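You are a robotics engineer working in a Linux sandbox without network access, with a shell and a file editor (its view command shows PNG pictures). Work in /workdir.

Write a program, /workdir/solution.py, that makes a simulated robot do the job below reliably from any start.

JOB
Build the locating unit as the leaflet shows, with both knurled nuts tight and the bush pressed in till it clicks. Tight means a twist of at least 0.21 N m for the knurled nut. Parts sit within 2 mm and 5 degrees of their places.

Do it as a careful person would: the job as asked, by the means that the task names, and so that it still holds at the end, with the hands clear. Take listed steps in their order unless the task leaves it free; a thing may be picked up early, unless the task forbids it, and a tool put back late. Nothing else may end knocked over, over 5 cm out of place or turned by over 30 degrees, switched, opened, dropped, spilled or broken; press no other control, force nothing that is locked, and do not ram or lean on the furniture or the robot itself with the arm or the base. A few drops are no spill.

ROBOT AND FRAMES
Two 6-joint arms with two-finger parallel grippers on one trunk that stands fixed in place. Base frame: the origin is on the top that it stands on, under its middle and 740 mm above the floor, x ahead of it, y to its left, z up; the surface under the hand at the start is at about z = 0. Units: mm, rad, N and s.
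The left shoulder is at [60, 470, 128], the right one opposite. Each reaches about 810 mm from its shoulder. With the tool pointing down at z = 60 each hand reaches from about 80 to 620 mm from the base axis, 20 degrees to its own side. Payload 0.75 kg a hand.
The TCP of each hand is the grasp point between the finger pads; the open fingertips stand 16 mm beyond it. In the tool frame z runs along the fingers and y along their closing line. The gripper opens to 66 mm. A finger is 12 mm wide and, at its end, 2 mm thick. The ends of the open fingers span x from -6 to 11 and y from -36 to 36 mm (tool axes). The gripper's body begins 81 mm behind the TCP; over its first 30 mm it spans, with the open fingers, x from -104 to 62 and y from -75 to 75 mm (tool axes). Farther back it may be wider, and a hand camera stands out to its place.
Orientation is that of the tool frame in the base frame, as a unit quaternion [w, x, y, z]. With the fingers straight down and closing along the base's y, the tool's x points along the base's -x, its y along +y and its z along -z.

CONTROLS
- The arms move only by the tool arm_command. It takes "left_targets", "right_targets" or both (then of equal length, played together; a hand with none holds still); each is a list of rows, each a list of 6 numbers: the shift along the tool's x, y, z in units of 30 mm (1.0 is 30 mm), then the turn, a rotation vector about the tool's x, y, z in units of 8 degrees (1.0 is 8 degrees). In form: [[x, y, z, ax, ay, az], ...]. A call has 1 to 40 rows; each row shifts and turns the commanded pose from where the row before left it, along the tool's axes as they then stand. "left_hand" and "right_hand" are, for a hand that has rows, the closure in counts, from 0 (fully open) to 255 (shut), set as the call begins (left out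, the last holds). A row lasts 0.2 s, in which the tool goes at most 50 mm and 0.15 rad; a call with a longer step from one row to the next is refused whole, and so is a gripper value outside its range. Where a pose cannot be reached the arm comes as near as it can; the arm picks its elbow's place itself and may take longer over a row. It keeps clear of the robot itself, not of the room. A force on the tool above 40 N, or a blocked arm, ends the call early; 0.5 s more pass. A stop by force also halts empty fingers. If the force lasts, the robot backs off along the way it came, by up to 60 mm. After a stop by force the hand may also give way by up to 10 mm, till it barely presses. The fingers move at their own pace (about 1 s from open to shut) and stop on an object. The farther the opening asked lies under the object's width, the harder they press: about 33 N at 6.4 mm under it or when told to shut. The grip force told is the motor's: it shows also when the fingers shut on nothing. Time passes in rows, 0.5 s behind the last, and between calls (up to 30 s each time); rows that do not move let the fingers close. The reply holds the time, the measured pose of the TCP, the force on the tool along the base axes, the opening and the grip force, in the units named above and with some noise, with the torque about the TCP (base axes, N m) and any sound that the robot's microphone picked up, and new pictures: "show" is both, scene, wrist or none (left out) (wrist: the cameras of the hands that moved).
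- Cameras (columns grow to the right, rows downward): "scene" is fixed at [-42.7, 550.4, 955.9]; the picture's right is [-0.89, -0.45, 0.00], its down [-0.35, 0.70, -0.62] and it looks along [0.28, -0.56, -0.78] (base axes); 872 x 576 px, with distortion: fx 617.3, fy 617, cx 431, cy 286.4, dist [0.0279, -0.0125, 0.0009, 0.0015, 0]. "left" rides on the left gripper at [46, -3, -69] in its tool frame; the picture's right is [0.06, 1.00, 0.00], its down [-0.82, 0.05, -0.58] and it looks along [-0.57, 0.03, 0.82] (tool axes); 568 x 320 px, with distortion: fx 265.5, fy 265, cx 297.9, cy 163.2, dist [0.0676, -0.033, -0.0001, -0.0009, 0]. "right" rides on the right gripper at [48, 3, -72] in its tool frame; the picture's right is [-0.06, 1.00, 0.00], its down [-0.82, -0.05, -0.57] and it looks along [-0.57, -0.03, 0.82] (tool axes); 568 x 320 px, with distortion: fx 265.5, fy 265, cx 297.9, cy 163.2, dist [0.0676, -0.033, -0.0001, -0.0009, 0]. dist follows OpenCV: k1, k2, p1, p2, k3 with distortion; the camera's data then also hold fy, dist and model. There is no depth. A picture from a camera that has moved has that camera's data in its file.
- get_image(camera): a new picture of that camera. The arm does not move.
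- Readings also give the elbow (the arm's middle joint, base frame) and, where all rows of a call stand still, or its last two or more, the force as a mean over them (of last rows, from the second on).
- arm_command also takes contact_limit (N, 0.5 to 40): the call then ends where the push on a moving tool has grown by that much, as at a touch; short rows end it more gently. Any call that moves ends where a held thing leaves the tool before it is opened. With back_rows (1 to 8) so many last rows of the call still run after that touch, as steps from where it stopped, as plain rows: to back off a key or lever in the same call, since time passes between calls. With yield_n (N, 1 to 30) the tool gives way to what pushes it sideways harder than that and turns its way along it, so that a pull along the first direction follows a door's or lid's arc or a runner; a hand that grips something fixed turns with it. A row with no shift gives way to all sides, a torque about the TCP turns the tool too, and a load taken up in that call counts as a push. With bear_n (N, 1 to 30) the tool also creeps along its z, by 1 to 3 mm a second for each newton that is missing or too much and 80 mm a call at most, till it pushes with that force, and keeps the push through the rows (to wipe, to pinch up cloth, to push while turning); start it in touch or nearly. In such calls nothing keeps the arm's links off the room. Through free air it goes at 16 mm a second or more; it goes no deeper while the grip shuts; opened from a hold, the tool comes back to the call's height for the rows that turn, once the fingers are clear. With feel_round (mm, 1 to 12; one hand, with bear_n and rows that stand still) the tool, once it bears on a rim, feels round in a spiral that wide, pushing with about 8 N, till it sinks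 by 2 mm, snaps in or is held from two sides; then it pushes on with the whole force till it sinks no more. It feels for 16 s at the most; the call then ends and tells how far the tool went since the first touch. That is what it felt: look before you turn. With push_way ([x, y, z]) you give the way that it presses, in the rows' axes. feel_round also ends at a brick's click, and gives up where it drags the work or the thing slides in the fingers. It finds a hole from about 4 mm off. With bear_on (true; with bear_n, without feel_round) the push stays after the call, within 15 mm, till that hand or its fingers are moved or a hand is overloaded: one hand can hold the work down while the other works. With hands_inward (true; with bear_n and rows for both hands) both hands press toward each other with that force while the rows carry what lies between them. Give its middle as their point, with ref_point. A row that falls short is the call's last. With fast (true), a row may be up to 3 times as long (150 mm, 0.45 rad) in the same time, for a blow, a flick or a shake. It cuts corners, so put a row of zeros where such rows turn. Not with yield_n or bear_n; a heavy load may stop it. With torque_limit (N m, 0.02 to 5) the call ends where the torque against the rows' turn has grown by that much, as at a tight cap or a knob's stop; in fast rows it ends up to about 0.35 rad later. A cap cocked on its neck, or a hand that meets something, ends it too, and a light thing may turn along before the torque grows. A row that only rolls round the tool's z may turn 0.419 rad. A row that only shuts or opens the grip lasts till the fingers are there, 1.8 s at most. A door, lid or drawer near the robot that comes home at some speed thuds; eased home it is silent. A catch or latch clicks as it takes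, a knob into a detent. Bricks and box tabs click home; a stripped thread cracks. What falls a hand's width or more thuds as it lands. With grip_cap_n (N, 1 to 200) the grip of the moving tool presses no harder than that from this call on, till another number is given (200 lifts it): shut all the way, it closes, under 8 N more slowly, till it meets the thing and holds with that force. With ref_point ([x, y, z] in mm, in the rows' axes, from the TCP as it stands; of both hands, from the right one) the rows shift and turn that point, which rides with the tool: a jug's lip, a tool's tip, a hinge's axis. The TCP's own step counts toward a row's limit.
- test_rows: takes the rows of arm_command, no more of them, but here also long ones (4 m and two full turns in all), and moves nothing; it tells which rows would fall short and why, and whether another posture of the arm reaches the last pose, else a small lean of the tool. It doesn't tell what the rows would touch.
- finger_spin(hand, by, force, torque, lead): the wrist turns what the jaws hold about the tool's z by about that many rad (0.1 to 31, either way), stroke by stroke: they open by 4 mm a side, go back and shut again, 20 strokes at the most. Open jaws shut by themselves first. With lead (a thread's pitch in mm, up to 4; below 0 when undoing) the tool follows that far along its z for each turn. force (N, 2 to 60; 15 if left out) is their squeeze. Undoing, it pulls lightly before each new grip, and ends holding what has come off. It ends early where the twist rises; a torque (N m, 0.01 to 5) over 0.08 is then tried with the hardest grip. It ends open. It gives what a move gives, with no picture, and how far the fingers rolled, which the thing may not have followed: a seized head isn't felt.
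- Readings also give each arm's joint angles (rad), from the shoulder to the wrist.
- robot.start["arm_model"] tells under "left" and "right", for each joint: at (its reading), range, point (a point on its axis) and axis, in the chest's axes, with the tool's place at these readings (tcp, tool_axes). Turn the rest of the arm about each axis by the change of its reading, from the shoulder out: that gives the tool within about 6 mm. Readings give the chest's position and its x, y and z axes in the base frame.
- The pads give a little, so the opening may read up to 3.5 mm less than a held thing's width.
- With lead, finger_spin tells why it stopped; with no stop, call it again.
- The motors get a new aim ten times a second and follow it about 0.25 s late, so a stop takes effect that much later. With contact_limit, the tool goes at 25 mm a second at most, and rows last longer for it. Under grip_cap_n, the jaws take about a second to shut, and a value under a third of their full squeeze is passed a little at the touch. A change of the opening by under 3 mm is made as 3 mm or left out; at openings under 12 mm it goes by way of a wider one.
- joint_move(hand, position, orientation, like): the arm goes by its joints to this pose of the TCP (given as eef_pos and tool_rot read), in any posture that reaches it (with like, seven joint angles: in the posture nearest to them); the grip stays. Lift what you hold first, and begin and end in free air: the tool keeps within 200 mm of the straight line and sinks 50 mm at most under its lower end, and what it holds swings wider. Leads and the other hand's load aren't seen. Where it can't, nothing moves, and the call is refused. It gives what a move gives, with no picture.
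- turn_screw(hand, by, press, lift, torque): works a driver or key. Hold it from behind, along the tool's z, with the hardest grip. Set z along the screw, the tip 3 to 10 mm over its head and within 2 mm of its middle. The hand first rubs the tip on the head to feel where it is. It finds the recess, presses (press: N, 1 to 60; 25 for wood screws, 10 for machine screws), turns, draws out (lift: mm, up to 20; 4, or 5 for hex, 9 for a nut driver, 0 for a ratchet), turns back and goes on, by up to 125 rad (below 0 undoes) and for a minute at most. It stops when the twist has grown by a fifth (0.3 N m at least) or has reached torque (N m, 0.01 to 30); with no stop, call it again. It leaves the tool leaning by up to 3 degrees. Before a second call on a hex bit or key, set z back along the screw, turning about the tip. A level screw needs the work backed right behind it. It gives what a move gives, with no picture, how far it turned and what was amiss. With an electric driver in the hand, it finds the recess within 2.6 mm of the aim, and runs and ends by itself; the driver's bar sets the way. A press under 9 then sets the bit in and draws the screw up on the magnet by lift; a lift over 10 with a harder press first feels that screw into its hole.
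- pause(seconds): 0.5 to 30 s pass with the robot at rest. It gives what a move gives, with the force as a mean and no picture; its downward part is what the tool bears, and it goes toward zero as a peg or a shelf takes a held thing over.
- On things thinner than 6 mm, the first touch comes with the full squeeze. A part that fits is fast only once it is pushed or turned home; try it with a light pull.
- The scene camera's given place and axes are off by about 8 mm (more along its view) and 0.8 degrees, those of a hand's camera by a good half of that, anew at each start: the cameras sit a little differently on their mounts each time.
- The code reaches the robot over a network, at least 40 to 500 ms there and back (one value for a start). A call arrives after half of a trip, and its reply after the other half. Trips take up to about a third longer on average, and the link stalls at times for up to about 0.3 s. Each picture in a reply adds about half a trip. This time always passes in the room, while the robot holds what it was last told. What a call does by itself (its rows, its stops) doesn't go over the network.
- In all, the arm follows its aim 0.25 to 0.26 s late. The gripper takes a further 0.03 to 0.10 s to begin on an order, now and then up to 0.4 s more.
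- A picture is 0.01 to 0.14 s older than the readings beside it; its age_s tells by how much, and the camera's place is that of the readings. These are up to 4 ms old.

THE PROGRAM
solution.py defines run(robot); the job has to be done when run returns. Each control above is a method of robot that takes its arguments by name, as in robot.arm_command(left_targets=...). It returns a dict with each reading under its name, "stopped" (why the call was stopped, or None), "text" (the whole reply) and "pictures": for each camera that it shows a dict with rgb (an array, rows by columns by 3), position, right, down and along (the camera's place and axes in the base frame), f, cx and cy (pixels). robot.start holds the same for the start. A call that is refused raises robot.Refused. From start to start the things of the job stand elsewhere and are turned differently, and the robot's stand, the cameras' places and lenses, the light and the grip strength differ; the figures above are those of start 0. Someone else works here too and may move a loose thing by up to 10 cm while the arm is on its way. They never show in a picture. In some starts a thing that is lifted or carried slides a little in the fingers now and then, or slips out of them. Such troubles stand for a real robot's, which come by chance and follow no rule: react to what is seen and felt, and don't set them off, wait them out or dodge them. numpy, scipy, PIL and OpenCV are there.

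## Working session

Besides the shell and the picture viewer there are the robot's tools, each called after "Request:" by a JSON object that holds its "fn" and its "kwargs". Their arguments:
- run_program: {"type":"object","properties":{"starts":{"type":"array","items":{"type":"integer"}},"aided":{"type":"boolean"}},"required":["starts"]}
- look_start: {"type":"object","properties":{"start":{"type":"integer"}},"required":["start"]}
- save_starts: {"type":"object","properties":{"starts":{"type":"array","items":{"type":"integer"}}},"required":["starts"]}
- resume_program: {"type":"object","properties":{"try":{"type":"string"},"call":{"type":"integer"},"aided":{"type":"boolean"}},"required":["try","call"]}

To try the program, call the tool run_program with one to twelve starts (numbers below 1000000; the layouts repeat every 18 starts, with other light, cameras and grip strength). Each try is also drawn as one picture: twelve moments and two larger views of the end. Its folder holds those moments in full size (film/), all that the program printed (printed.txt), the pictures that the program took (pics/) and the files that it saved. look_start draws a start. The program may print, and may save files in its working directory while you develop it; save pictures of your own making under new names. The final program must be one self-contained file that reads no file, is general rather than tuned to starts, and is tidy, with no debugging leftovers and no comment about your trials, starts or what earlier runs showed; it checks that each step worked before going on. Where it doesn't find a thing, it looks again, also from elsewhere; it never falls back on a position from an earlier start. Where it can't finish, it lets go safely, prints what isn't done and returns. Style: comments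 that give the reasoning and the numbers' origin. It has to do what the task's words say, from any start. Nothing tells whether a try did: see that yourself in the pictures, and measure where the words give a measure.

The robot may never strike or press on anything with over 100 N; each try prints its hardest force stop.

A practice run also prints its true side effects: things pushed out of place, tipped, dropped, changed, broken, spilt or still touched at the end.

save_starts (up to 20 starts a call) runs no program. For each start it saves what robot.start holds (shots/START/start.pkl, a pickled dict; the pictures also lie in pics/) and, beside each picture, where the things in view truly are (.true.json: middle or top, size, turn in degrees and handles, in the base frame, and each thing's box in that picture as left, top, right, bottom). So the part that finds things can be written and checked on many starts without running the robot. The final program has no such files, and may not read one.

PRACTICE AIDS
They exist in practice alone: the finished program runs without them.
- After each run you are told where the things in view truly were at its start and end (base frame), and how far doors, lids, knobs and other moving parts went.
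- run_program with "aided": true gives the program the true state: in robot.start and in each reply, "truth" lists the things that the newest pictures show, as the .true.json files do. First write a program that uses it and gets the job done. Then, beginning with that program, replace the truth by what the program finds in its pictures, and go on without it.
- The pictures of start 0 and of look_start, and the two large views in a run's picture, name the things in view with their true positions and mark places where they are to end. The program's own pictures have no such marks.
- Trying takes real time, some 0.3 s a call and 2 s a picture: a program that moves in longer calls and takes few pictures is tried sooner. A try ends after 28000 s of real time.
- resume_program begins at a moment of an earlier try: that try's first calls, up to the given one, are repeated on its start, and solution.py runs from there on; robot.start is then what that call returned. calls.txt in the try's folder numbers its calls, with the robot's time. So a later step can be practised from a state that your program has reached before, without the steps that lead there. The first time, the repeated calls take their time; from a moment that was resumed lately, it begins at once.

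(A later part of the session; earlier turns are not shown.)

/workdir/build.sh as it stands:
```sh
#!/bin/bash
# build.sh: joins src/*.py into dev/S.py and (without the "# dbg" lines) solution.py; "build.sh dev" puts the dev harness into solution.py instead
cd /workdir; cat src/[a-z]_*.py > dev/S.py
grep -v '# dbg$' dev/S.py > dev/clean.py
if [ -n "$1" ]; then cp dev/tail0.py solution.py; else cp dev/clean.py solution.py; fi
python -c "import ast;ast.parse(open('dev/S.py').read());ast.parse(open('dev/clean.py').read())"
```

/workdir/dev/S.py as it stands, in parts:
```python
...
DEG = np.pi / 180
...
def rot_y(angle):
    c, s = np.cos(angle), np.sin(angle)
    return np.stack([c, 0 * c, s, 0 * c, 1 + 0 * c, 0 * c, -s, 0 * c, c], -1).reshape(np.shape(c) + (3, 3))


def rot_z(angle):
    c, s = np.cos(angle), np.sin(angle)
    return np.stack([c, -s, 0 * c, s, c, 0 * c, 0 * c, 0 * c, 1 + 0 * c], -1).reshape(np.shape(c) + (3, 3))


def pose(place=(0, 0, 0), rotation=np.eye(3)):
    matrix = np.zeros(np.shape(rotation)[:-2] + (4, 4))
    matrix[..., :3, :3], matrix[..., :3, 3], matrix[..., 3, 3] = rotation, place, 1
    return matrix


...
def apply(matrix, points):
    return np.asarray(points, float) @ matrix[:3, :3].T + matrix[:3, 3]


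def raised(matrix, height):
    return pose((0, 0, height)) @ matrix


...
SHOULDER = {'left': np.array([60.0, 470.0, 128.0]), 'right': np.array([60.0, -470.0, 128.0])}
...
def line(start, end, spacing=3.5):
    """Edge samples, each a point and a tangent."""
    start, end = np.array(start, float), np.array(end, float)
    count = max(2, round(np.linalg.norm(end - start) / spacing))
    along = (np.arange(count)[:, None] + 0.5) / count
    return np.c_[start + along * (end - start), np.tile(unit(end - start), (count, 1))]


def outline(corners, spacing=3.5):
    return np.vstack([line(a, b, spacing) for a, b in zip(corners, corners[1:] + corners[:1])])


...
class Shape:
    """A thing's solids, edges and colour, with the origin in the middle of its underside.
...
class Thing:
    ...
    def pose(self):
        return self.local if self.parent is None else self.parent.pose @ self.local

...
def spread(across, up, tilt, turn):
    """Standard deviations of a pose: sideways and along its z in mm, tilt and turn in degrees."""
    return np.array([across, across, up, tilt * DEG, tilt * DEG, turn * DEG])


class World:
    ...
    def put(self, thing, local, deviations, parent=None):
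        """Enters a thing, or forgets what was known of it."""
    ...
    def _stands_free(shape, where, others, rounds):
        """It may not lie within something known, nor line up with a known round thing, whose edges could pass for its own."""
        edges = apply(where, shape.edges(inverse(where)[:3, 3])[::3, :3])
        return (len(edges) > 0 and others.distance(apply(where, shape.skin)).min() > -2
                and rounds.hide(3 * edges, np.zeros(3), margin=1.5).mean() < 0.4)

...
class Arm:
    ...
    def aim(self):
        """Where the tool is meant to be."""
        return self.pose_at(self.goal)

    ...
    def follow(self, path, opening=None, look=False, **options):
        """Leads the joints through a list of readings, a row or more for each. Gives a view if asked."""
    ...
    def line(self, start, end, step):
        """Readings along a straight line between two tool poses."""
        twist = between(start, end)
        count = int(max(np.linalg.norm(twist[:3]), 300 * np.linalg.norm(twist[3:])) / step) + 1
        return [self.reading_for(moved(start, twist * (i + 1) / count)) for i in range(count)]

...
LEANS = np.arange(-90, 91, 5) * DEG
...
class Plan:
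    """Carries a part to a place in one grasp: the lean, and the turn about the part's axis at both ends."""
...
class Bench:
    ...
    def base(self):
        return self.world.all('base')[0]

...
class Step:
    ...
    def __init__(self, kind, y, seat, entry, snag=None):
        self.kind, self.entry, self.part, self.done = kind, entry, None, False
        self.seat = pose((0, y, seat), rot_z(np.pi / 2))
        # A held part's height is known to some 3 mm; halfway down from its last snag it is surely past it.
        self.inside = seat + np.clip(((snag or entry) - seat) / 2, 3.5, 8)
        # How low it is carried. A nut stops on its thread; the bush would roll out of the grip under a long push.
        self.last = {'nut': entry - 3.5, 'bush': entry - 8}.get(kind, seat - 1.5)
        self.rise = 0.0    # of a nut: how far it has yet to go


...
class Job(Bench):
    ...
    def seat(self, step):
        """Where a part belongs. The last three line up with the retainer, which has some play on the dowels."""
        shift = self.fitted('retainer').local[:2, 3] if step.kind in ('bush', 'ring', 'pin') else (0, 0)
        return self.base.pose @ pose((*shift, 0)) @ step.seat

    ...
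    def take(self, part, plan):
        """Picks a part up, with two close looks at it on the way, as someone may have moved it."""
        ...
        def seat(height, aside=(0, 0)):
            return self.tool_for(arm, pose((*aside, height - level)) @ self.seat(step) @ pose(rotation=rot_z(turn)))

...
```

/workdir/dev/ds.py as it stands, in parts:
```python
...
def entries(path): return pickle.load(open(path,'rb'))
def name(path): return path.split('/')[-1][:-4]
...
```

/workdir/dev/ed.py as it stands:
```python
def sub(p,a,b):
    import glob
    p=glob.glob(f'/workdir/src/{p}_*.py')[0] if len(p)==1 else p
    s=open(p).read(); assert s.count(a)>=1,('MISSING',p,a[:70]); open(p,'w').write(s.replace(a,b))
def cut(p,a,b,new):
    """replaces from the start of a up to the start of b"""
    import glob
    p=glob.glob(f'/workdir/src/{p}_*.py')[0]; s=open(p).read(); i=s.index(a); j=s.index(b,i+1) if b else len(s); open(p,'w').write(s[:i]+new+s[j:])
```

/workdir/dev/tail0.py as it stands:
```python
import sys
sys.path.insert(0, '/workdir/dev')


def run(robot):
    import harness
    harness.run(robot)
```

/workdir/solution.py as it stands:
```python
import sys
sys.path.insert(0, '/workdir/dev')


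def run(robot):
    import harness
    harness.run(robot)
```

```bash
cd /workdir; export OMP_NUM_THREADS=1 OPENBLAS_NUM_THREADS=1; export PYTHONPATH=$PYTHONPATH:/workdir/dev; ./build.sh; python -m pyflakes solution.py 2>&1 | head; grep -n -i "start\b\|trial\|run \|dbg\|earlier" solution.py | grep "#\|\"\"\"" | head -20; awk 'length>150' solution.py | wc -l; awk '{ if (length>m) m=length } END {print m}' solution.py; python - <<'E'
import ast,collections
src=open('/workdir/solution.py').read(); t=ast.parse(src)
names=collections.Counter(n.id for n in ast.walk(t) if isinstance(n,ast.Name) and isinstance(n.ctx,ast.Load))
attrs=collections.Counter(n.attr for n in ast.walk(t) if isinstance(n,ast.Attribute) and isinstance(n.ctx,ast.Load))
for n in ast.walk(t):
    if isinstance(n,(ast.FunctionDef,ast.ClassDef)) and not names[n.name] and not attrs[n.name] and not n.name.startswith('__'): print('unused def',n.name)
    if isinstance(n,ast.Attribute) and isinstance(n.ctx,ast.Store) and not attrs[n.attr]: print('unused attr',n.attr,n.lineno)
    if isinstance(n,ast.Name) and isinstance(n.ctx,ast.Store) and not names[n.id] and not attrs[n.id] and n.id!='_': print('unused name',n.id,n.lineno)
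for f in ast.walk(t):
    if isinstance(f,ast.FunctionDef):
        L={n.id for n in ast.walk(f) if isinstance(n,ast.Name) and isinstance(n.ctx,ast.Load)}
        for n in ast.walk(f):
            if isinstance(n,ast.Name) and isinstance(n.ctx,ast.Store) and n.id not in L and n.id!='_': print('unused local',f.name,n.id,n.lineno)
        for a in f.args.args:
            if a.arg not in L and a.arg!='self': print('unused arg',f.name,a.arg)
E
time python dev/mock.py 0 7 2>&1 | tail -5
```

```text
python3.13: No module named pyflakes
83:# From robot.start['arm_model']: the elbow lies 300 mm along and 60 mm off the upper arm, the wrist 300 mm
528:    """Slides each start pose over a disc in a plane (two unit vectors); gives (score, pose), the best first."""
1316:    """The cheapest plan, given each arm's holds at the start and at the place, an extra cost and a plan to beat."""
3
183
unused def run
0 799s 314 calls 0 tests  dow:R0/0.0 dow:R0/0.2 ris:R0/1.0 blu:L-15/1.5 red:L-15/1.5 ret:L-15/2.1 was:R0/1.2 was:R0/0.6 nut:R0/1.0 nut:R0/0.4 bus:R0/0.6 rin:R0/0.8 pin:R0/0.0 []
7 842s 317 calls 0 tests  dow:R0/0.1 dow:R0/0.2 ris:L-5/1.1 blu:L-5/0.8 red:L-5/0.7 ret:L-5/0.9 was:R-5/1.7 was:R0/0.6 nut:R0/2.9 nut:R0/0.4 bus:R0/0.6 rin:L-20/3.5 pin:R0/0.1 [('nut', 'right', 'ease -0.04', (1.1, 0.9, 0.5, -0.0, 1.8, -2.8))]
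real	0m9.741s
user	0m9.468s
sys	0m0.176s
```

```bash
cd /workdir; awk 'length>140 {print FILENAME":"FNR": "length": "$0}' src/*.py | grep -v '# dbg$' | cut -c1-260
```

```text
src/b_shapes.py:154: 151:     return Shape([*slabs, under], [outline(face, 9)], colour='white', period=2 * np.pi, contrast=1.5, beside=[line((-95, -200, 0), (-95, 200, 0), 20)],
src/d_world.py:259: 141:             entries = (entry for entry in sorted(entries, key=lambda entry: -entry[0]) if self._stands_free(shape, entry[1], others, rounds))
src/f_plan.py:118: 142:                 best = Plan(cost + take.best(index)[0], take.arm, take.grip, put.where, LEANS[index], take.best(index)[1], put.best(index)[1])
src/g_job.py:51: 144:         for arm in sorted(self.arms, key=lambda arm: np.linalg.norm(SHOULDER[arm.hand] - place) + 0.2 * np.linalg.norm(arm.aim[:3, 3] - place)):
src/g_job.py:98: 147:             for distance, tilt, turn in ((300, 15, 0), (250, 30, -65), (230, 5, -130), (230, 20, 0), (250, 30, 65), (230, 5, 130), (260, 15, -20)):
src/g_job.py:396: 144:                     arm.follow(arm.line(arm.aim, raised(arm.aim, clear - height), 4) + arm.line(seat(clear + 1, aside), seat(height, aside), 3))
src/g_job.py:422: 156:             ways += [(pose((0, 0, step.entry + 4), rot_z(way) @ rot_y(tilt * DEG) @ rot_z(np.pi / 2 - way)) @ pose((0, 0, -8.5)), spread(2, 2, 8, 1), -0.05)
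src/g_job.py:439: 183:                     self.world.put(part, step.seat, spread(1 if step.kind == 'ring' else 0.4, 1.5 if step.kind == 'bush' else 0.2, 1 if step.kind == 'dowel' else 0.3, 0.5), self.base)
src/g_job.py:594: 146:             part, plan = min(plans.items(), key=lambda entry: entry[1].cost + 50 * (np.linalg.norm((entry[0].pose - self.base.pose)[:2, 3]) > 90))
```

```bash
cd /workdir; export OMP_NUM_THREADS=1 OPENBLAS_NUM_THREADS=1; export PYTHONPATH=$PYTHONPATH:/workdir/dev; python - <<'E'
from ed import *
sub('b',"""    return Shape([*slabs, under], [outline(face, 9)], colour='white', period=2 * np.pi, contrast=1.5, beside=[line((-95, -200, 0), (-95, 200, 0), 20)],
                 skin=[line(*apply(sheet, [(-1, -200, up), (-1, 200, up)]), 40) for up in (30, 120, 210, 285)])""",
"""    return Shape([*slabs, under], [outline(face, 9)], colour='white', period=2 * np.pi, contrast=1.5,
                 skin=[line(*apply(sheet, [(-1, -200, up), (-1, 200, up)]), 40) for up in (30, 120, 210, 285)],
                 beside=[line((-95, -200, 0), (-95, 200, 0), 20)])""")
sub('d',"""            entries = (entry for entry in sorted(entries, key=lambda entry: -entry[0]) if self._stands_free(shape, entry[1], others, rounds))
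            for _, start, height, rank in itertools.islice(entries, 12):""","""            entries.sort(key=lambda entry: -entry[0])
            free = (entry for entry in entries if self._stands_free(shape, entry[1], others, rounds))
            for _, start, height, rank in itertools.islice(free, 12):""")
sub('f',"""                best = Plan(cost + take.best(index)[0], take.arm, take.grip, put.where, LEANS[index], take.best(index)[1], put.best(index)[1])""",
"""                take_cost, take_turn = take.best(index)
                best = Plan(cost + take_cost, take.arm, take.grip, put.where, LEANS[index], take_turn, put.best(index)[1])""")
sub('g',"""        for arm in sorted(self.arms, key=lambda arm: np.linalg.norm(SHOULDER[arm.hand] - place) + 0.2 * np.linalg.norm(arm.aim[:3, 3] - place)):
""","""        ways = {arm: np.linalg.norm(SHOULDER[arm.hand] - place) + 0.2 * np.linalg.norm(arm.aim[:3, 3] - place) for arm in self.arms}
        for arm in sorted(ways, key=ways.get):
""")
sub('g',"""            for distance, tilt, turn in ((300, 15, 0), (250, 30, -65), (230, 5, -130), (230, 20, 0), (250, 30, 65), (230, 5, 130), (260, 15, -20)):
""","""            for distance, tilt, turn in ((300, 15, 0), (250, 30, -65), (230, 5, -130), (230, 20, 0), (250, 30, 65),
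                                         (230, 5, 130), (260, 15, -20)):
""")
sub('g',"""                    arm.follow(arm.line(arm.aim, raised(arm.aim, clear - height), 4) + arm.line(seat(clear + 1, aside), seat(height, aside), 3))
""","""                    up = arm.line(arm.aim, raised(arm.aim, clear - height), 4)
                    arm.follow(up + arm.line(seat(clear + 1, aside), seat(height, aside), 3))
""")
sub('g',"""            ways += [(pose((0, 0, step.entry + 4), rot_z(way) @ rot_y(tilt * DEG) @ rot_z(np.pi / 2 - way)) @ pose((0, 0, -8.5)), spread(2, 2, 8, 1), -0.05)
                     for tilt in (18, 36) for way in np.arange(8) * np.pi / 4]
""","""            tilts = [rot_z(way) @ rot_y(tilt * DEG) @ rot_z(np.pi / 2 - way) for tilt in (18, 36) for way in np.arange(8) * np.pi / 4]
            ways += [(pose((0, 0, step.entry + 4), tilt) @ pose((0, 0, -8.5)), spread(2, 2, 8, 1), -0.05) for tilt in tilts]
""")
sub('g',"""                    self.world.put(part, step.seat, spread(1 if step.kind == 'ring' else 0.4, 1.5 if step.kind == 'bush' else 0.2, 1 if step.kind == 'dowel' else 0.3, 0.5), self.base)
""","""                    self.world.put(part, step.seat, step.play, self.base)
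""")
sub('g',"""        self.rise = 0.0    # of a nut: how far it has yet to go
""","""        # How far a part that is down may be off its seat: the ring lies loose, the bush unpressed, a dowel may lean.
        self.play = spread(1 if kind == 'ring' else 0.4, 1.5 if kind == 'bush' else 0.2, 1 if kind == 'dowel' else 0.3, 0.5)
        self.rise = 0.0    # of a nut: how far it has yet to go
""")
sub('g',"""            part, plan = min(plans.items(), key=lambda entry: entry[1].cost + 50 * (np.linalg.norm((entry[0].pose - self.base.pose)[:2, 3]) > 90))
            if plan.arm:
""","""            part = min(plans, key=lambda part: plans[part].cost + 50 * (np.linalg.norm((part.pose - self.base.pose)[:2, 3]) > 90))
            if (plan := plans[part]).arm:
""")
E
./build.sh; python dev/mock.py 0 7 12 2>&1 | tail -5; cp dev/S.py runs/023_S.py; cp dev/cfg.py runs/023_cfg.py; mkdir -p tmp/src_023; cp src/*.py tmp/src_023/
head -c 600 solution.py
```

```text
0 799s 314 calls 0 tests  dow:R0/0.0 dow:R0/0.2 ris:R0/1.0 blu:L-15/1.5 red:L-15/1.5 ret:L-15/2.1 was:R0/1.2 was:R0/0.6 nut:R0/1.0 nut:R0/0.4 bus:R0/0.6 rin:R0/0.8 pin:R0/0.0 []
7 842s 317 calls 0 tests  dow:R0/0.1 dow:R0/0.2 ris:L-5/1.1 blu:L-5/0.8 red:L-5/0.7 ret:L-5/0.9 was:R-5/1.7 was:R0/0.6 nut:R0/2.9 nut:R0/0.4 bus:R0/0.6 rin:L-20/3.5 pin:R0/0.1 [('nut', 'right', 'ease -0.04', (1.1, 0.9, 0.5, -0.0, 1.8, -2.8))]
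12 913s 336 calls 2 tests  dow:R15/2.1 dow:R0/0.3 ris:L-5/1.6 blu:L0/0.2 red:L0/0.2 ret:L-5/1.5 was:R-20/3.0 was:R0/0.6 nut:R0/6.4>L0/0.7(6s) nut:R0/0.4 bus:R-10/1.9 rin:R-10/1.7 pin:R10/2.0 []
"""Builds the locating unit: dowels, riser, blue and red shim, retainer, washers, nuts, bush, ring, pin.

The arms' readings are off by several degrees while the fits have a few tenths of a millimetre of play, so
everything rests on the cameras. Each thing has a small model whose edges are fitted to the pictures, and one
Kalman filter holds the poses of all things together with the errors of the joints and of the camera mounts.
Before a part is put in, the part and its seat are measured in the same picture, where those errors cancel.

Units are mm, rad and N. A pose is a 4 x 4 matrix; a twist 
```

Request:
{"fn": "run_program", "kwargs": {"starts": [69,70,71,72,73,74,75,76,77,78,79,80], "aided": false}}

```text
start 69: the program ran to its end; ended at 1394 s after 486 calls; force stops 0; side effects: none; picture: runs/023_start69/film.png
truly, at the start (base frame, mm): riser block middle [219.0, 96.0, 15.0], turned -165.0 degrees; blue shim middle [496.0, 458.0, 23.0], turned -82.0 degrees; red shim middle [347.0, 437.0, 22.0], turned -82.0 degrees; pin retainer middle [234.0, 250.0, 7.0], turned -77.0 degrees; dowel middle [386.0, -145.0, 38.0], turned 80.0 degrees; thick washer middle [355.0, -327.0, 36.0], turned 80.0 degrees; dowel middle [376.0, -204.0, 38.0], turned 80.0 degrees; thick washer middle [281.0, -315.0, 36.0], turned 80.0 degrees; rest ring middle [622.0, -138.0, 6.0], turned 96.0 degrees; bullet nose pin middle [166.0, -9.0, 37.0], turned -4.0 degrees; knurled nut middle [314.0, -123.0, 32.0], turned 80.0 degrees; knurled nut middle [303.0, -187.0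, 32.0], turned 80.0 degrees; pin bush middle [292.0, -251.0, 31.0], turned 80.0 degrees; parts board middle [333.0, -222.0, 19.0], turned -100.0 degrees; leaflet middle [538.0, 154.0, 133.0], turned -88.0 degrees; green shim middle [422.0, 447.0, 22.0], turned -82.0 degrees
truly, at the end (base frame, mm): riser block middle [340.0, 50.0, 39.0], turned 90.0 degrees; blue shim middle [340.0, 50.0, 57.0], turned 90.0 degrees; red shim middle [340.0, 50.0, 60.0], turned -90.0 degrees; pin retainer middle [341.0, 50.0, 69.0], turned -90.0 degrees; dowel middle [340.0, 24.0, 37.0], turned -57.0 degrees; dowel middle [340.0, 76.0, 37.0], turned 123.0 degrees; thick washer middle [340.0, 98.0, 78.0], turned -87.0 degrees; rest ring middle [341.0, 50.0, 86.0], turned -144.0 degrees; bullet nose pin middle [341.0, 50.0, 102.0], turned 17.0 degrees; knurled nut middle [340.0, 2.0, 90.0], turned -155.0 degrees; knurled nut middle [340.0, 98.0, 90.0], turned -23.0 degrees; green shim middle [422.0, 447.0, 22.0], turned -82.0 degrees; shim rest middle [422.0, 447.0, 10.0], turned -82.0 degrees
ring: it does not go in
The locating unit is built.

start 70: the program ran to its end; ended at 1410 s after 566 calls; force stops 0; side effects: none; picture: runs/023_start70/film.png
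truly, at the start (base frame, mm): riser block middle [176.0, 230.0, 15.0], turned -149.0 degrees; blue shim middle [440.0, 451.0, 23.0], turned -106.0 degrees; red shim middle [296.0, 494.0, 22.0], turned -106.0 degrees; pin retainer middle [392.0, 149.0, 7.0], turned -74.0 degrees; dowel middle [312.0, -105.0, 38.0], turned 82.0 degrees; thick washer middle [287.0, -288.0, 36.0], turned 82.0 degrees; dowel middle [304.0, -164.0, 38.0], turned 82.0 degrees; thick washer middle [213.0, -277.0, 36.0], turned 82.0 degrees; rest ring middle [220.0, -408.0, 6.0], turned 168.0 degrees; bullet nose pin middle [248.0, -10.0, 37.0], turned 157.0 degrees; knurled nut middle [239.0, -84.0, 32.0], turned 82.0 degrees; knurled nut middle [231.0, -149.0, 32.0], turned 82.0 degrees; pin bush middle [222.0, -213.0, 31.0], turned 82.0 degrees; parts board middle [261.0, -183.0, 19.0], turned -98.0 degrees; leaflet middle [571.0, 62.0, 133.0], turned -96.0 degrees; green shim middle [368.0, 472.0, 22.0], turned -106.0 degrees
truly, at the end (base frame, mm): riser block middle [290.0, 100.0, 39.0], turned 90.0 degrees; blue shim middle [290.0, 100.0, 57.0], turned 90.0 degrees; red shim middle [290.0, 100.0, 60.0], turned -90.0 degrees; pin retainer middle [290.0, 100.0, 69.0], turned -90.0 degrees; dowel middle [290.0, 126.0, 37.0], turned 114.0 degrees; thick washer middle [290.0, 148.0, 78.0], turned -48.0 degrees; thick washer middle [290.0, 53.0, 78.0], turned -48.0 degrees; rest ring middle [290.0, 100.0, 86.0], turned 54.0 degrees; bullet nose pin middle [290.0, 100.0, 102.0], turned 176.0 degrees; knurled nut middle [290.0, 148.0, 90.0], turned 159.0 degrees; knurled nut middle [290.0, 52.0, 90.0], turned 117.0 degrees; green shim middle [368.0, 472.0, 22.0], turned -106.0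 degrees; shim rest middle [368.0, 472.0, 10.0], turned -106.0 degrees
red shim: the left arm was stopped: stopped in row 36 (left hand): the held thing left the tool; the commanded pose is now the measured one
The locating unit is built.

start 71: the program ran to its end; ended at 1305 s after 477 calls; force stops 2, the hardest at 40 N; side effects: none; picture: runs/023_start71/film.png
truly, at the start (base frame, mm): riser block middle [328.0, 253.0, 15.0], turned 108.0 degrees; blue shim middle [369.0, 438.0, 23.0], turned -77.0 degrees; red shim middle [223.0, 404.0, 22.0], turned -77.0 degrees; pin retainer middle [468.0, 87.0, 7.0], turned -51.0 degrees; dowel middle [458.0, -157.0, 38.0], turned 91.0 degrees; thick washer middle [462.0, -342.0, 36.0], turned 91.0 degrees; dowel middle [459.0, -217.0, 38.0], turned 91.0 degrees; thick washer middle [387.0, -343.0, 36.0], turned 91.0 degrees; rest ring middle [197.0, -46.0, 6.0], turned 1.0 degrees; bullet nose pin middle [165.0, -96.0, 37.0], turned -43.0 degrees; knurled nut middle [383.0, -148.0, 32.0], turned 91.0 degrees; knurled nut middle [384.0, -213.0, 32.0], turned 91.0 degrees; pin bush middle [385.0, -278.0, 31.0], turned 91.0 degrees; parts board middle [420.0, -243.0, 19.0], turned -89.0 degrees; leaflet middle [646.0, 33.0, 133.0], turned -93.0 degrees; green shim middle [296.0, 421.0, 22.0], turned -77.0 degrees
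truly, at the end (base frame, mm): riser block middle [340.0, 50.0, 39.0], turned 90.0 degrees; blue shim middle [340.0, 50.0, 57.0], turned -90.0 degrees; red shim middle [340.0, 50.0, 60.0], turned -90.0 degrees; pin retainer middle [340.0, 50.0, 69.0], turned -90.0 degrees; dowel middle [340.0, 76.0, 37.0], turned 142.0 degrees; thick washer middle [340.0, 2.0, 78.0], turned -97.0 degrees; dowel middle [340.0, 24.0, 37.0], turned -37.0 degrees; thick washer middle [340.0, 98.0, 78.0], turned -54.0 degrees; rest ring middle [340.0, 50.0, 86.0], turned 31.0 degrees; bullet nose pin middle [340.0, 50.0, 102.0], turned -133.0 degrees; knurled nut middle [340.0, 98.0, 90.0], turned -22.0 degrees; knurled nut middle [340.0, 2.0, 90.0], turned -38.0 degrees; pin bush middle [340.0, 50.0, 72.0], turned -44.0 degrees; green shim middle [296.0, 421.0, 22.0], turned -77.0 degrees; shim rest middle [296.0, 421.0, 10.0], turned -77.0 degrees
red shim: the left arm was stopped: stopped in row 16 (left hand): the held thing left the tool; the commanded pose is now the measured one
red shim: the left arm was stopped: stopped in row 5 (left hand): the held thing left the tool; the commanded pose is now the measured one
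retainer: the left arm was stopped: stopped in row 3 (left hand): the force on the tool passed its limit at 40 N (the readings are from after the stop); the commanded pose is now the measured one
retainer: the left arm was stopped: stopped in row 3 (left hand): the force on the tool passed its limit at 40 N (the readings are from after the stop); the commanded pose is now the measured one
The locating unit is built.

start 72: the program ran to its end; ended at 1093 s after 403 calls; force stops 0; side effects: none; picture: runs/023_start72/film.png
truly, at the start (base frame, mm): riser block middle [175.0, -102.0, 15.0], turned 165.0 degrees; blue shim middle [307.0, 351.0, 23.0], turned -60.0 degrees; red shim middle [177.0, 276.0, 22.0], turned -60.0 degrees; pin retainer middle [317.0, 150.0, 7.0], turned -163.0 degrees; dowel middle [442.0, -228.0, 38.0], turned 101.0 degrees; thick washer middle [477.0, -410.0, 36.0], turned 101.0 degrees; dowel middle [454.0, -287.0, 38.0], turned 101.0 degrees; thick washer middle [403.0, -424.0, 36.0], turned 101.0 degrees; rest ring middle [205.0, -12.0, 6.0], turned 122.0 degrees; bullet nose pin middle [317.0, -227.0, 37.0], turned 113.0 degrees; knurled nut middle [367.0, -232.0, 32.0], turned 101.0 degrees; knurled nut middle [379.0, -296.0, 32.0], turned 101.0 degrees; pin bush middle [391.0, -360.0, 31.0], turned 101.0 degrees; parts board middle [419.0, -319.0, 19.0], turned -79.0 degrees; green shim middle [242.0, 313.0, 22.0], turned -60.0 degrees; shim rest middle [242.0, 313.0, 10.0], turned -60.0 degrees
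truly, at the end (base frame, mm): riser block middle [340.0, -50.0, 39.0], turned -90.0 degrees; blue shim middle [340.0, -50.0, 57.0], turned 90.0 degrees; red shim middle [340.0, -50.0, 60.0], turned 90.0 degrees; pin retainer middle [340.0, -50.0, 69.0], turned -90.0 degrees; dowel middle [340.0, -76.0, 37.0], turned -9.0 degrees; dowel middle [340.0, -24.0, 37.0], turned 161.0 degrees; thick washer middle [340.0, -2.0, 78.0], turned 11.0 degrees; rest ring middle [340.0, -50.0, 86.0], turned 102.0 degrees; bullet nose pin middle [340.0, -50.0, 102.0], turned 124.0 degrees; knurled nut middle [340.0, -2.0, 90.0], turned -26.0 degrees; knurled nut middle [340.0, -98.0, 90.0], turned -26.0 degrees; green shim middle [242.0, 313.0, 22.0], turned -60.0 degrees; shim rest middle [242.0, 313.0, 10.0], turned -60.0 degrees; parts board middle [420.0, -319.0, 19.0], turned -80.0 degrees
The locating unit is built.

start 73: the program ran to its end; ended at 1263 s after 528 calls; force stops 0; side effects: none; picture: runs/023_start73/film.png
truly, at the start (base frame, mm): riser block middle [91.0, 143.0, 15.0], turned 129.0 degrees; blue shim middle [354.0, 496.0, 23.0], turned -79.0 degrees; red shim middle [207.0, 468.0, 22.0], turned -79.0 degrees; pin retainer middle [328.0, 305.0, 7.0], turned 101.0 degrees; dowel middle [406.0, -72.0, 38.0], turned 92.0 degrees; thick washer middle [412.0, -257.0, 36.0], turned 92.0 degrees; dowel middle [408.0, -132.0, 38.0], turned 92.0 degrees; thick washer middle [337.0, -260.0, 36.0], turned 92.0 degrees; rest ring middle [450.0, -369.0, 6.0], turned 89.0 degrees; bullet nose pin middle [121.0, 34.0, 37.0], turned -101.0 degrees; knurled nut middle [331.0, -65.0, 32.0], turned 92.0 degrees; knurled nut middle [333.0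, -130.0, 32.0], turned 92.0 degrees; pin bush middle [335.0, -195.0, 31.0], turned 92.0 degrees; parts board middle [369.0, -158.0, 19.0], turned -88.0 degrees; leaflet middle [646.0, 147.0, 133.0], turned -95.0 degrees; green shim middle [281.0, 482.0, 22.0], turned -79.0 degrees
truly, at the end (base frame, mm): riser block middle [340.0, 100.0, 39.0], turned -90.0 degrees; blue shim middle [340.0, 100.0, 57.0], turned -90.0 degrees; red shim middle [340.0, 100.0, 60.0], turned 90.0 degrees; pin retainer middle [340.0, 100.0, 69.0], turned 90.0 degrees; dowel middle [340.0, 126.0, 37.0], turned -123.0 degrees; thick washer middle [340.0, 52.0, 78.0], turned -27.0 degrees; dowel middle [340.0, 74.0, 37.0], turned 11.0 degrees; thick washer middle [340.0, 148.0, 78.0], turned -22.0 degrees; rest ring middle [340.0, 99.0, 86.0], turned -10.0 degrees; bullet nose pin middle [340.0, 100.0, 102.0], turned -1.0 degrees; knurled nut middle [340.0, 148.0, 90.0], turned -20.0 degrees; knurled nut middle [340.0, 52.0, 90.0], turned -22.0 degrees; green shim middle [281.0, 482.0, 22.0], turned -79.0 degrees; shim rest middle [281.0, 482.0, 10.0], turned -79.0 degrees
The locating unit is built.

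start 74: the program ran to its end; ended at 1288 s after 467 calls; force stops 0; side effects: none; picture: runs/023_start74/film.png
truly, at the start (base frame, mm): riser block middle [413.0, 294.0, 15.0], turned -118.0 degrees; blue shim middle [403.0, 509.0, 23.0], turned -65.0 degrees; red shim middle [267.0, 446.0, 22.0], turned -65.0 degrees; pin retainer middle [146.0, 116.0, 7.0], turned 77.0 degrees; dowel middle [204.0, -102.0, 38.0], turned 121.0 degrees; thick washer middle [299.0, -261.0, 36.0], turned 121.0 degrees; dowel middle [235.0, -154.0, 38.0], turned 121.0 degrees; thick washer middle [235.0, -299.0, 36.0], turned 121.0 degrees; rest ring middle [409.0, -359.0, 6.0], turned 103.0 degrees; bullet nose pin middle [456.0, 108.0, 37.0], turned -69.0 degrees; knurled nut middle [134.0, -133.0, 32.0], turned 121.0 degrees; knurled nut middle [168.0, -188.0, 32.0], turned 121.0 degrees; pin bush middle [201.0, -244.0, 31.0], turned 121.0 degrees; parts board middle [213.0, -196.0, 19.0], turned -59.0 degrees; leaflet middle [599.0, 164.0, 133.0], turned -95.0 degrees; green shim middle [335.0, 477.0, 22.0], turned -65.0 degrees
truly, at the end (base frame, mm): riser block middle [290.0, 100.0, 39.0], turned 90.0 degrees; blue shim middle [290.0, 99.0, 57.0], turned -90.0 degrees; red shim middle [290.0, 99.0, 60.0], turned -90.0 degrees; pin retainer middle [290.0, 100.0, 69.0], turned -90.0 degrees; dowel middle [290.0, 126.0, 37.0], turned -34.0 degrees; thick washer middle [290.0, 52.0, 78.0], turned -7.0 degrees; thick washer middle [290.0, 148.0, 78.0], turned -17.0 degrees; rest ring middle [290.0, 100.0, 86.0], turned -40.0 degrees; bullet nose pin middle [290.0, 100.0, 102.0], turned -90.0 degrees; knurled nut middle [290.0, 52.0, 90.0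], turned 12.0 degrees; knurled nut middle [290.0, 148.0, 90.0], turned -18.0 degrees; green shim middle [335.0, 477.0, 22.0], turned -65.0 degrees; shim rest middle [335.0, 477.0, 10.0], turned -65.0 degrees
bush: it is not where it was
ring: the right arm was stopped: stopped in row 8 (right hand): the held thing left the tool; the commanded pose is now the measured one
The locating unit is built.

start 75: the program ran to its end; ended at 1145 s after 433 calls; force stops 0; side effects: none; picture: runs/023_start75/film.png
truly, at the start (base frame, mm): riser block middle [440.0, 56.0, 15.0], turned 112.0 degrees; blue shim middle [485.0, 309.0, 23.0], turned -70.0 degrees; red shim middle [343.0, 259.0, 22.0], turned -70.0 degrees; pin retainer middle [244.0, 97.0, 7.0], turned 4.0 degrees; dowel middle [335.0, -242.0, 38.0], turned 88.0 degrees; thick washer middle [328.0, -427.0, 36.0], turned 88.0 degrees; dowel middle [333.0, -302.0, 38.0], turned 88.0 degrees; thick washer middle [253.0, -424.0, 36.0], turned 88.0 degrees; rest ring middle [171.0, -94.0, 6.0], turned 86.0 degrees; bullet nose pin middle [28.0, -130.0, 37.0], turned -156.0 degrees; knurled nut middle [260.0, -229.0, 32.0], turned 88.0 degrees; knurled nut middle [258.0, -294.0, 32.0], turned 88.0 degrees; pin bush middle [255.0, -359.0, 31.0], turned 88.0 degrees; parts board middle [292.0, -325.0, 19.0], turned -92.0 degrees; leaflet middle [609.0, -82.0, 133.0], turned -94.0 degrees; green shim middle [414.0, 284.0, 22.0], turned -70.0 degrees
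truly, at the end (base frame, mm): riser block middle [340.0, -50.0, 39.0], turned 90.0 degrees; blue shim middle [340.0, -50.0, 57.0], turned 91.0 degrees; red shim middle [340.0, -50.0, 60.0], turned 90.0 degrees; pin retainer middle [340.0, -50.0, 69.0], turned 90.0 degrees; dowel middle [340.0, -24.0, 37.0], turned 125.0 degrees; thick washer middle [340.0, -98.0, 78.0], turned 124.0 degrees; dowel middle [340.0, -76.0, 37.0], turned -22.0 degrees; thick washer middle [340.0, -2.0, 78.0], turned 7.0 degrees; rest ring middle [340.0, -50.0, 86.0], turned 66.0 degrees; bullet nose pin middle [340.0, -50.0, 102.0], turned -167.0 degrees; knurled nut middle [340.0, -2.0, 90.0], turned -55.0 degrees; knurled nut middle [340.0, -98.0, 90.0], turned -58.0 degrees; parts board middle [292.0, -325.0, 19.0], turned -92.0 degrees
The locating unit is built.

start 76: the program ran to its end; ended at 1369 s after 443 calls; force stops 0; side effects: none; picture: runs/023_start76/film.png
truly, at the start (base frame, mm): riser block middle [125.0, 180.0, 15.0], turned -95.0 degrees; blue shim middle [405.0, 439.0, 23.0], turned -90.0 degrees; red shim middle [255.0, 439.0, 22.0], turned -90.0 degrees; pin retainer middle [356.0, 267.0, 7.0], turned -46.0 degrees; dowel middle [250.0, -156.0, 38.0], turned 99.0 degrees; thick washer middle [279.0, -338.0, 36.0], turned 99.0 degrees; dowel middle [259.0, -215.0, 38.0], turned 99.0 degrees; thick washer middle [205.0, -350.0, 36.0], turned 99.0 degrees; rest ring middle [128.0, 25.0, 6.0], turned 78.0 degrees; bullet nose pin middle [310.0, -58.0, 37.0], turned -101.0 degrees; knurled nut middle [174.0, -158.0, 32.0], turned 99.0 degrees; knurled nut middle [185.0, -222.0, 32.0], turned 99.0 degrees; pin bush middle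 [195.0, -286.0, 31.0], turned 99.0 degrees; parts board middle [224.0, -246.0, 19.0], turned -81.0 degrees; leaflet middle [544.0, 98.0, 133.0], turned -92.0 degrees; green shim middle [330.0, 439.0, 22.0], turned -90.0 degrees
truly, at the end (base frame, mm): riser block middle [240.0, 50.0, 39.0], turned -90.0 degrees; blue shim middle [240.0, 50.0, 57.0], turned -90.0 degrees; red shim middle [240.0, 50.0, 60.0], turned -90.0 degrees; pin retainer middle [240.0, 51.0, 69.0], turned -90.0 degrees; dowel middle [240.0, 76.0, 37.0], turned -40.0 degrees; thick washer middle [240.0, 2.0, 78.0], turned 135.0 degrees; rest ring middle [240.0, 50.0, 86.0], turned 107.0 degrees; bullet nose pin middle [240.0, 51.0, 102.0], turned 118.0 degrees; knurled nut middle [240.0, 2.0, 90.0], turned -46.0 degrees; knurled nut middle [240.0, 98.0, 90.0], turned -128.0 degrees; pin bush middle [240.0, 51.0, 72.0], turned -2.0 degrees; green shim middle [330.0, 439.0, 22.0], turned -90.0 degrees; shim rest middle [330.0, 439.0, 10.0], turned -90.0 degrees
retainer: it is not where it was
The locating unit is built.

start 77: the program ran to its end; ended at 1603 s after 493 calls; force stops 0; side effects: none; picture: runs/023_start77/film.png
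truly, at the start (base frame, mm): riser block middle [422.0, 148.0, 15.0], turned -103.0 degrees; blue shim middle [427.0, 370.0, 23.0], turned -113.0 degrees; red shim middle [289.0, 429.0, 22.0], turned -113.0 degrees; pin retainer middle [191.0, 259.0, 7.0], turned -164.0 degrees; dowel middle [327.0, -129.0, 38.0], turned 95.0 degrees; thick washer middle [342.0, -314.0, 36.0], turned 95.0 degrees; dowel middle [332.0, -189.0, 38.0], turned 95.0 degrees; thick washer middle [267.0, -320.0, 36.0], turned 95.0 degrees; rest ring middle [149.0, 171.0, 6.0], turned 74.0 degrees; bullet nose pin middle [205.0, -178.0, 37.0], turned 104.0 degrees; knurled nut middle [252.0, -125.0, 32.0], turned 95.0 degrees; knurled nut middle [257.0, -190.0, 32.0], turned 95.0 degrees; pin bush middle [262.0, -255.0, 31.0], turned 95.0 degrees; parts board middle [294.0, -217.0, 19.0], turned -85.0 degrees; leaflet middle [573.0, 28.0, 133.0], turned -90.0 degrees; green shim middle [358.0, 399.0, 22.0], turned -113.0 degrees
truly, at the end (base frame, mm): riser block middle [290.0, 100.0, 39.0], turned -90.0 degrees; blue shim middle [290.0, 100.0, 57.0], turned 90.0 degrees; red shim middle [290.0, 100.0, 60.0], turned 90.0 degrees; pin retainer middle [290.0, 101.0, 69.0], turned 90.0 degrees; dowel middle [290.0, 126.0, 37.0], turned 136.0 degrees; thick washer middle [290.0, 148.0, 78.0], turned -47.0 degrees; dowel middle [290.0, 74.0, 37.0], turned -56.0 degrees; thick washer middle [290.0, 52.0, 78.0], turned -57.0 degrees; rest ring middle [290.0, 101.0, 86.0], turned 71.0 degrees; bullet nose pin middle [290.0, 101.0, 102.0], turned 94.0 degrees; knurled nut middle [290.0, 148.0, 90.0], turned -24.0 degrees; knurled nut middle [290.0, 52.0, 90.0], turned -23.0 degrees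; pin bush middle [290.0, 101.0, 72.0], turned -42.0 degrees; green shim middle [358.0, 399.0, 22.0], turned -113.0 degrees; shim rest middle [358.0, 399.0, 10.0], turned -113.0 degrees
nut: the right arm was stopped: stopped in row 10 (right hand): the held thing left the tool; the commanded pose is now the measured one
nut: it is not where it was
bush: the right arm was stopped: stopped in row 10 (right hand): the held thing left the tool; the commanded pose is now the measured one
The locating unit is built.

start 78: the program ran to its end; ended at 1216 s after 430 calls; force stops 0; side effects: none; picture: runs/023_start78/film.png
truly, at the start (base frame, mm): riser block middle [414.0, 297.0, 15.0], turned 159.0 degrees; blue shim middle [528.0, 429.0, 23.0], turned -92.0 degrees; red shim middle [378.0, 435.0, 22.0], turned -92.0 degrees; dowel middle [394.0, -111.0, 38.0], turned 93.0 degrees; thick washer middle [402.0, -295.0, 36.0], turned 93.0 degrees; dowel middle [397.0, -171.0, 38.0], turned 93.0 degrees; thick washer middle [328.0, -299.0, 36.0], turned 93.0 degrees; rest ring middle [171.0, -212.0, 6.0], turned -179.0 degrees; bullet nose pin middle [470.0, -102.0, 37.0], turned -72.0 degrees; knurled nut middle [318.0, -104.0, 32.0], turned 93.0 degrees; knurled nut middle [322.0, -169.0, 32.0], turned 93.0 degrees; pin bush middle [325.0, -234.0, 31.0], turned 93.0 degrees; parts board middle [358.0, -197.0, 19.0], turned -87.0 degrees; leaflet middle [632.0, 3.0, 133.0], turned -86.0 degrees; green shim middle [453.0, 432.0, 22.0], turned -92.0 degrees; shim rest middle [453.0, 432.0, 10.0], turned -92.0 degrees
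truly, at the end (base frame, mm): riser block middle [340.0, 50.0, 39.0], turned 90.0 degrees; blue shim middle [340.0, 50.0, 57.0], turned 90.0 degrees; red shim middle [340.0, 50.0, 60.0], turned 90.0 degrees; pin retainer middle [340.0, 50.0, 69.0], turned 90.0 degrees; thick washer middle [340.0, 98.0, 78.0], turned -37.0 degrees; dowel middle [340.0, 76.0, 37.0], turned 134.0 degrees; thick washer middle [340.0, 2.0, 78.0], turned -119.0 degrees; rest ring middle [340.0, 49.0, 86.0], turned 61.0 degrees; bullet nose pin middle [340.0, 50.0, 102.0], turned -52.0 degrees; knurled nut middle [340.0, 98.0, 90.0], turned -25.0 degrees; knurled nut middle [340.0, 2.0, 90.0], turned -44.0 degrees; green shim middle [453.0, 432.0, 22.0], turned -92.0 degrees; shim rest middle [453.0, 432.0, 10.0], turned -92.0 degrees
The locating unit is built.

start 79: the program ran to its end; ended at 1126 s after 414 calls; force stops 0; side effects: none; picture: runs/023_start79/film.png
truly, at the start (base frame, mm): riser block middle [225.0, 150.0, 15.0], turned 11.0 degrees; blue shim middle [347.0, 271.0, 23.0], turned -97.0 degrees; red shim middle [198.0, 288.0, 22.0], turned -97.0 degrees; pin retainer middle [448.0, 136.0, 7.0], turned -116.0 degrees; dowel middle [491.0, -212.0, 38.0], turned 89.0 degrees; thick washer middle [487.0, -397.0, 36.0], turned 89.0 degrees; dowel middle [489.0, -272.0, 38.0], turned 89.0 degrees; thick washer middle [412.0, -396.0, 36.0], turned 89.0 degrees; rest ring middle [120.0, 10.0, 6.0], turned 57.0 degrees; bullet nose pin middle [405.0, -117.0, 37.0], turned 10.0 degrees; knurled nut middle [416.0, -201.0, 32.0], turned 89.0 degrees; knurled nut middle [415.0, -266.0, 32.0], turned 89.0 degrees; pin bush middle [413.0,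 -331.0, 31.0], turned 89.0 degrees; parts board middle [449.0, -296.0, 19.0], turned -91.0 degrees; green shim middle [272.0, 280.0, 22.0], turned -97.0 degrees; shim rest middle [272.0, 280.0, 10.0], turned -97.0 degrees
truly, at the end (base frame, mm): riser block middle [340.0, -50.0, 39.0], turned 90.0 degrees; blue shim middle [340.0, -50.0, 57.0], turned 90.0 degrees; red shim middle [340.0, -50.0, 60.0], turned 90.0 degrees; pin retainer middle [340.0, -50.0, 69.0], turned 90.0 degrees; dowel middle [340.0, -24.0, 37.0], turned 140.0 degrees; thick washer middle [340.0, -98.0, 78.0], turned 126.0 degrees; dowel middle [340.0, -76.0, 37.0], turned -20.0 degrees; thick washer middle [340.0, -2.0, 78.0], turned 5.0 degrees; rest ring middle [341.0, -50.0, 86.0], turned -41.0 degrees; bullet nose pin middle [340.0, -50.0, 102.0], turned 50.0 degrees; knurled nut middle [340.0, -2.0, 90.0], turned -35.0 degrees; knurled nut middle [340.0, -98.0, 90.0], turned -39.0 degrees; green shim middle [272.0, 280.0, 22.0], turned -97.0 degrees; shim rest middle [272.0, 280.0, 10.0], turned -97.0 degrees
riser: it is not where it was
The locating unit is built.

start 80: the program ran to its end; ended at 1125 s after 422 calls; force stops 0; side effects: none; picture: runs/023_start80/film.png
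truly, at the start (base frame, mm): riser block middle [182.0, -8.0, 15.0], turned -15.0 degrees; blue shim middle [332.0, 285.0, 23.0], turned -113.0 degrees; red shim middle [194.0, 343.0, 22.0], turned -113.0 degrees; pin retainer middle [222.0, 119.0, 7.0], turned -165.0 degrees; dowel middle [416.0, -291.0, 38.0], turned 82.0 degrees; thick washer middle [391.0, -474.0, 36.0], turned 82.0 degrees; dowel middle [408.0, -350.0, 38.0], turned 82.0 degrees; thick washer middle [317.0, -464.0, 36.0], turned 82.0 degrees; rest ring middle [220.0, -120.0, 6.0], turned -2.0 degrees; bullet nose pin middle [495.0, -288.0, 37.0], turned -62.0 degrees; knurled nut middle [343.0, -270.0, 32.0], turned 82.0 degrees; knurled nut middle [334.0, -335.0, 32.0], turned 82.0 degrees; pin bush middle [325.0, -399.0, 31.0], turned 82.0 degrees; parts board middle [365.0, -369.0, 19.0], turned -98.0 degrees; green shim middle [263.0, 314.0, 22.0], turned -113.0 degrees; shim rest middle [263.0, 314.0, 10.0], turned -113.0 degrees
truly, at the end (base frame, mm): riser block middle [340.0, -50.0, 39.0], turned 90.0 degrees; blue shim middle [340.0, -50.0, 57.0], turned 90.0 degrees; red shim middle [340.0, -50.0, 60.0], turned 90.0 degrees; pin retainer middle [340.0, -50.0, 69.0], turned -90.0 degrees; dowel middle [340.0, -24.0, 37.0], turned 132.0 degrees; thick washer middle [340.0, -2.0, 78.0], turned 135.0 degrees; dowel middle [340.0, -76.0, 37.0], turned -4.0 degrees; thick washer middle [340.0, -98.0, 78.0], turned 128.0 degrees; rest ring middle [339.0, -50.0, 86.0], turned -15.0 degrees; bullet nose pin middle [340.0, -50.0, 102.0], turned -32.0 degrees; knurled nut middle [340.0, -2.0, 90.0], turned -41.0 degrees; knurled nut middle [340.0, -98.0, 90.0], turned -47.0 degrees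; parts board middle [365.0, -369.0, 19.0], turned -98.0 degrees; green shim middle [263.0, 314.0, 22.0], turned -113.0 degrees; shim rest middle [263.0, 314.0, 10.0], turned -113.0 degrees
retainer: the left arm was stopped: stopped in row 5 (left hand): the held thing left the tool; the commanded pose is now the measured one
The locating unit is built.
```

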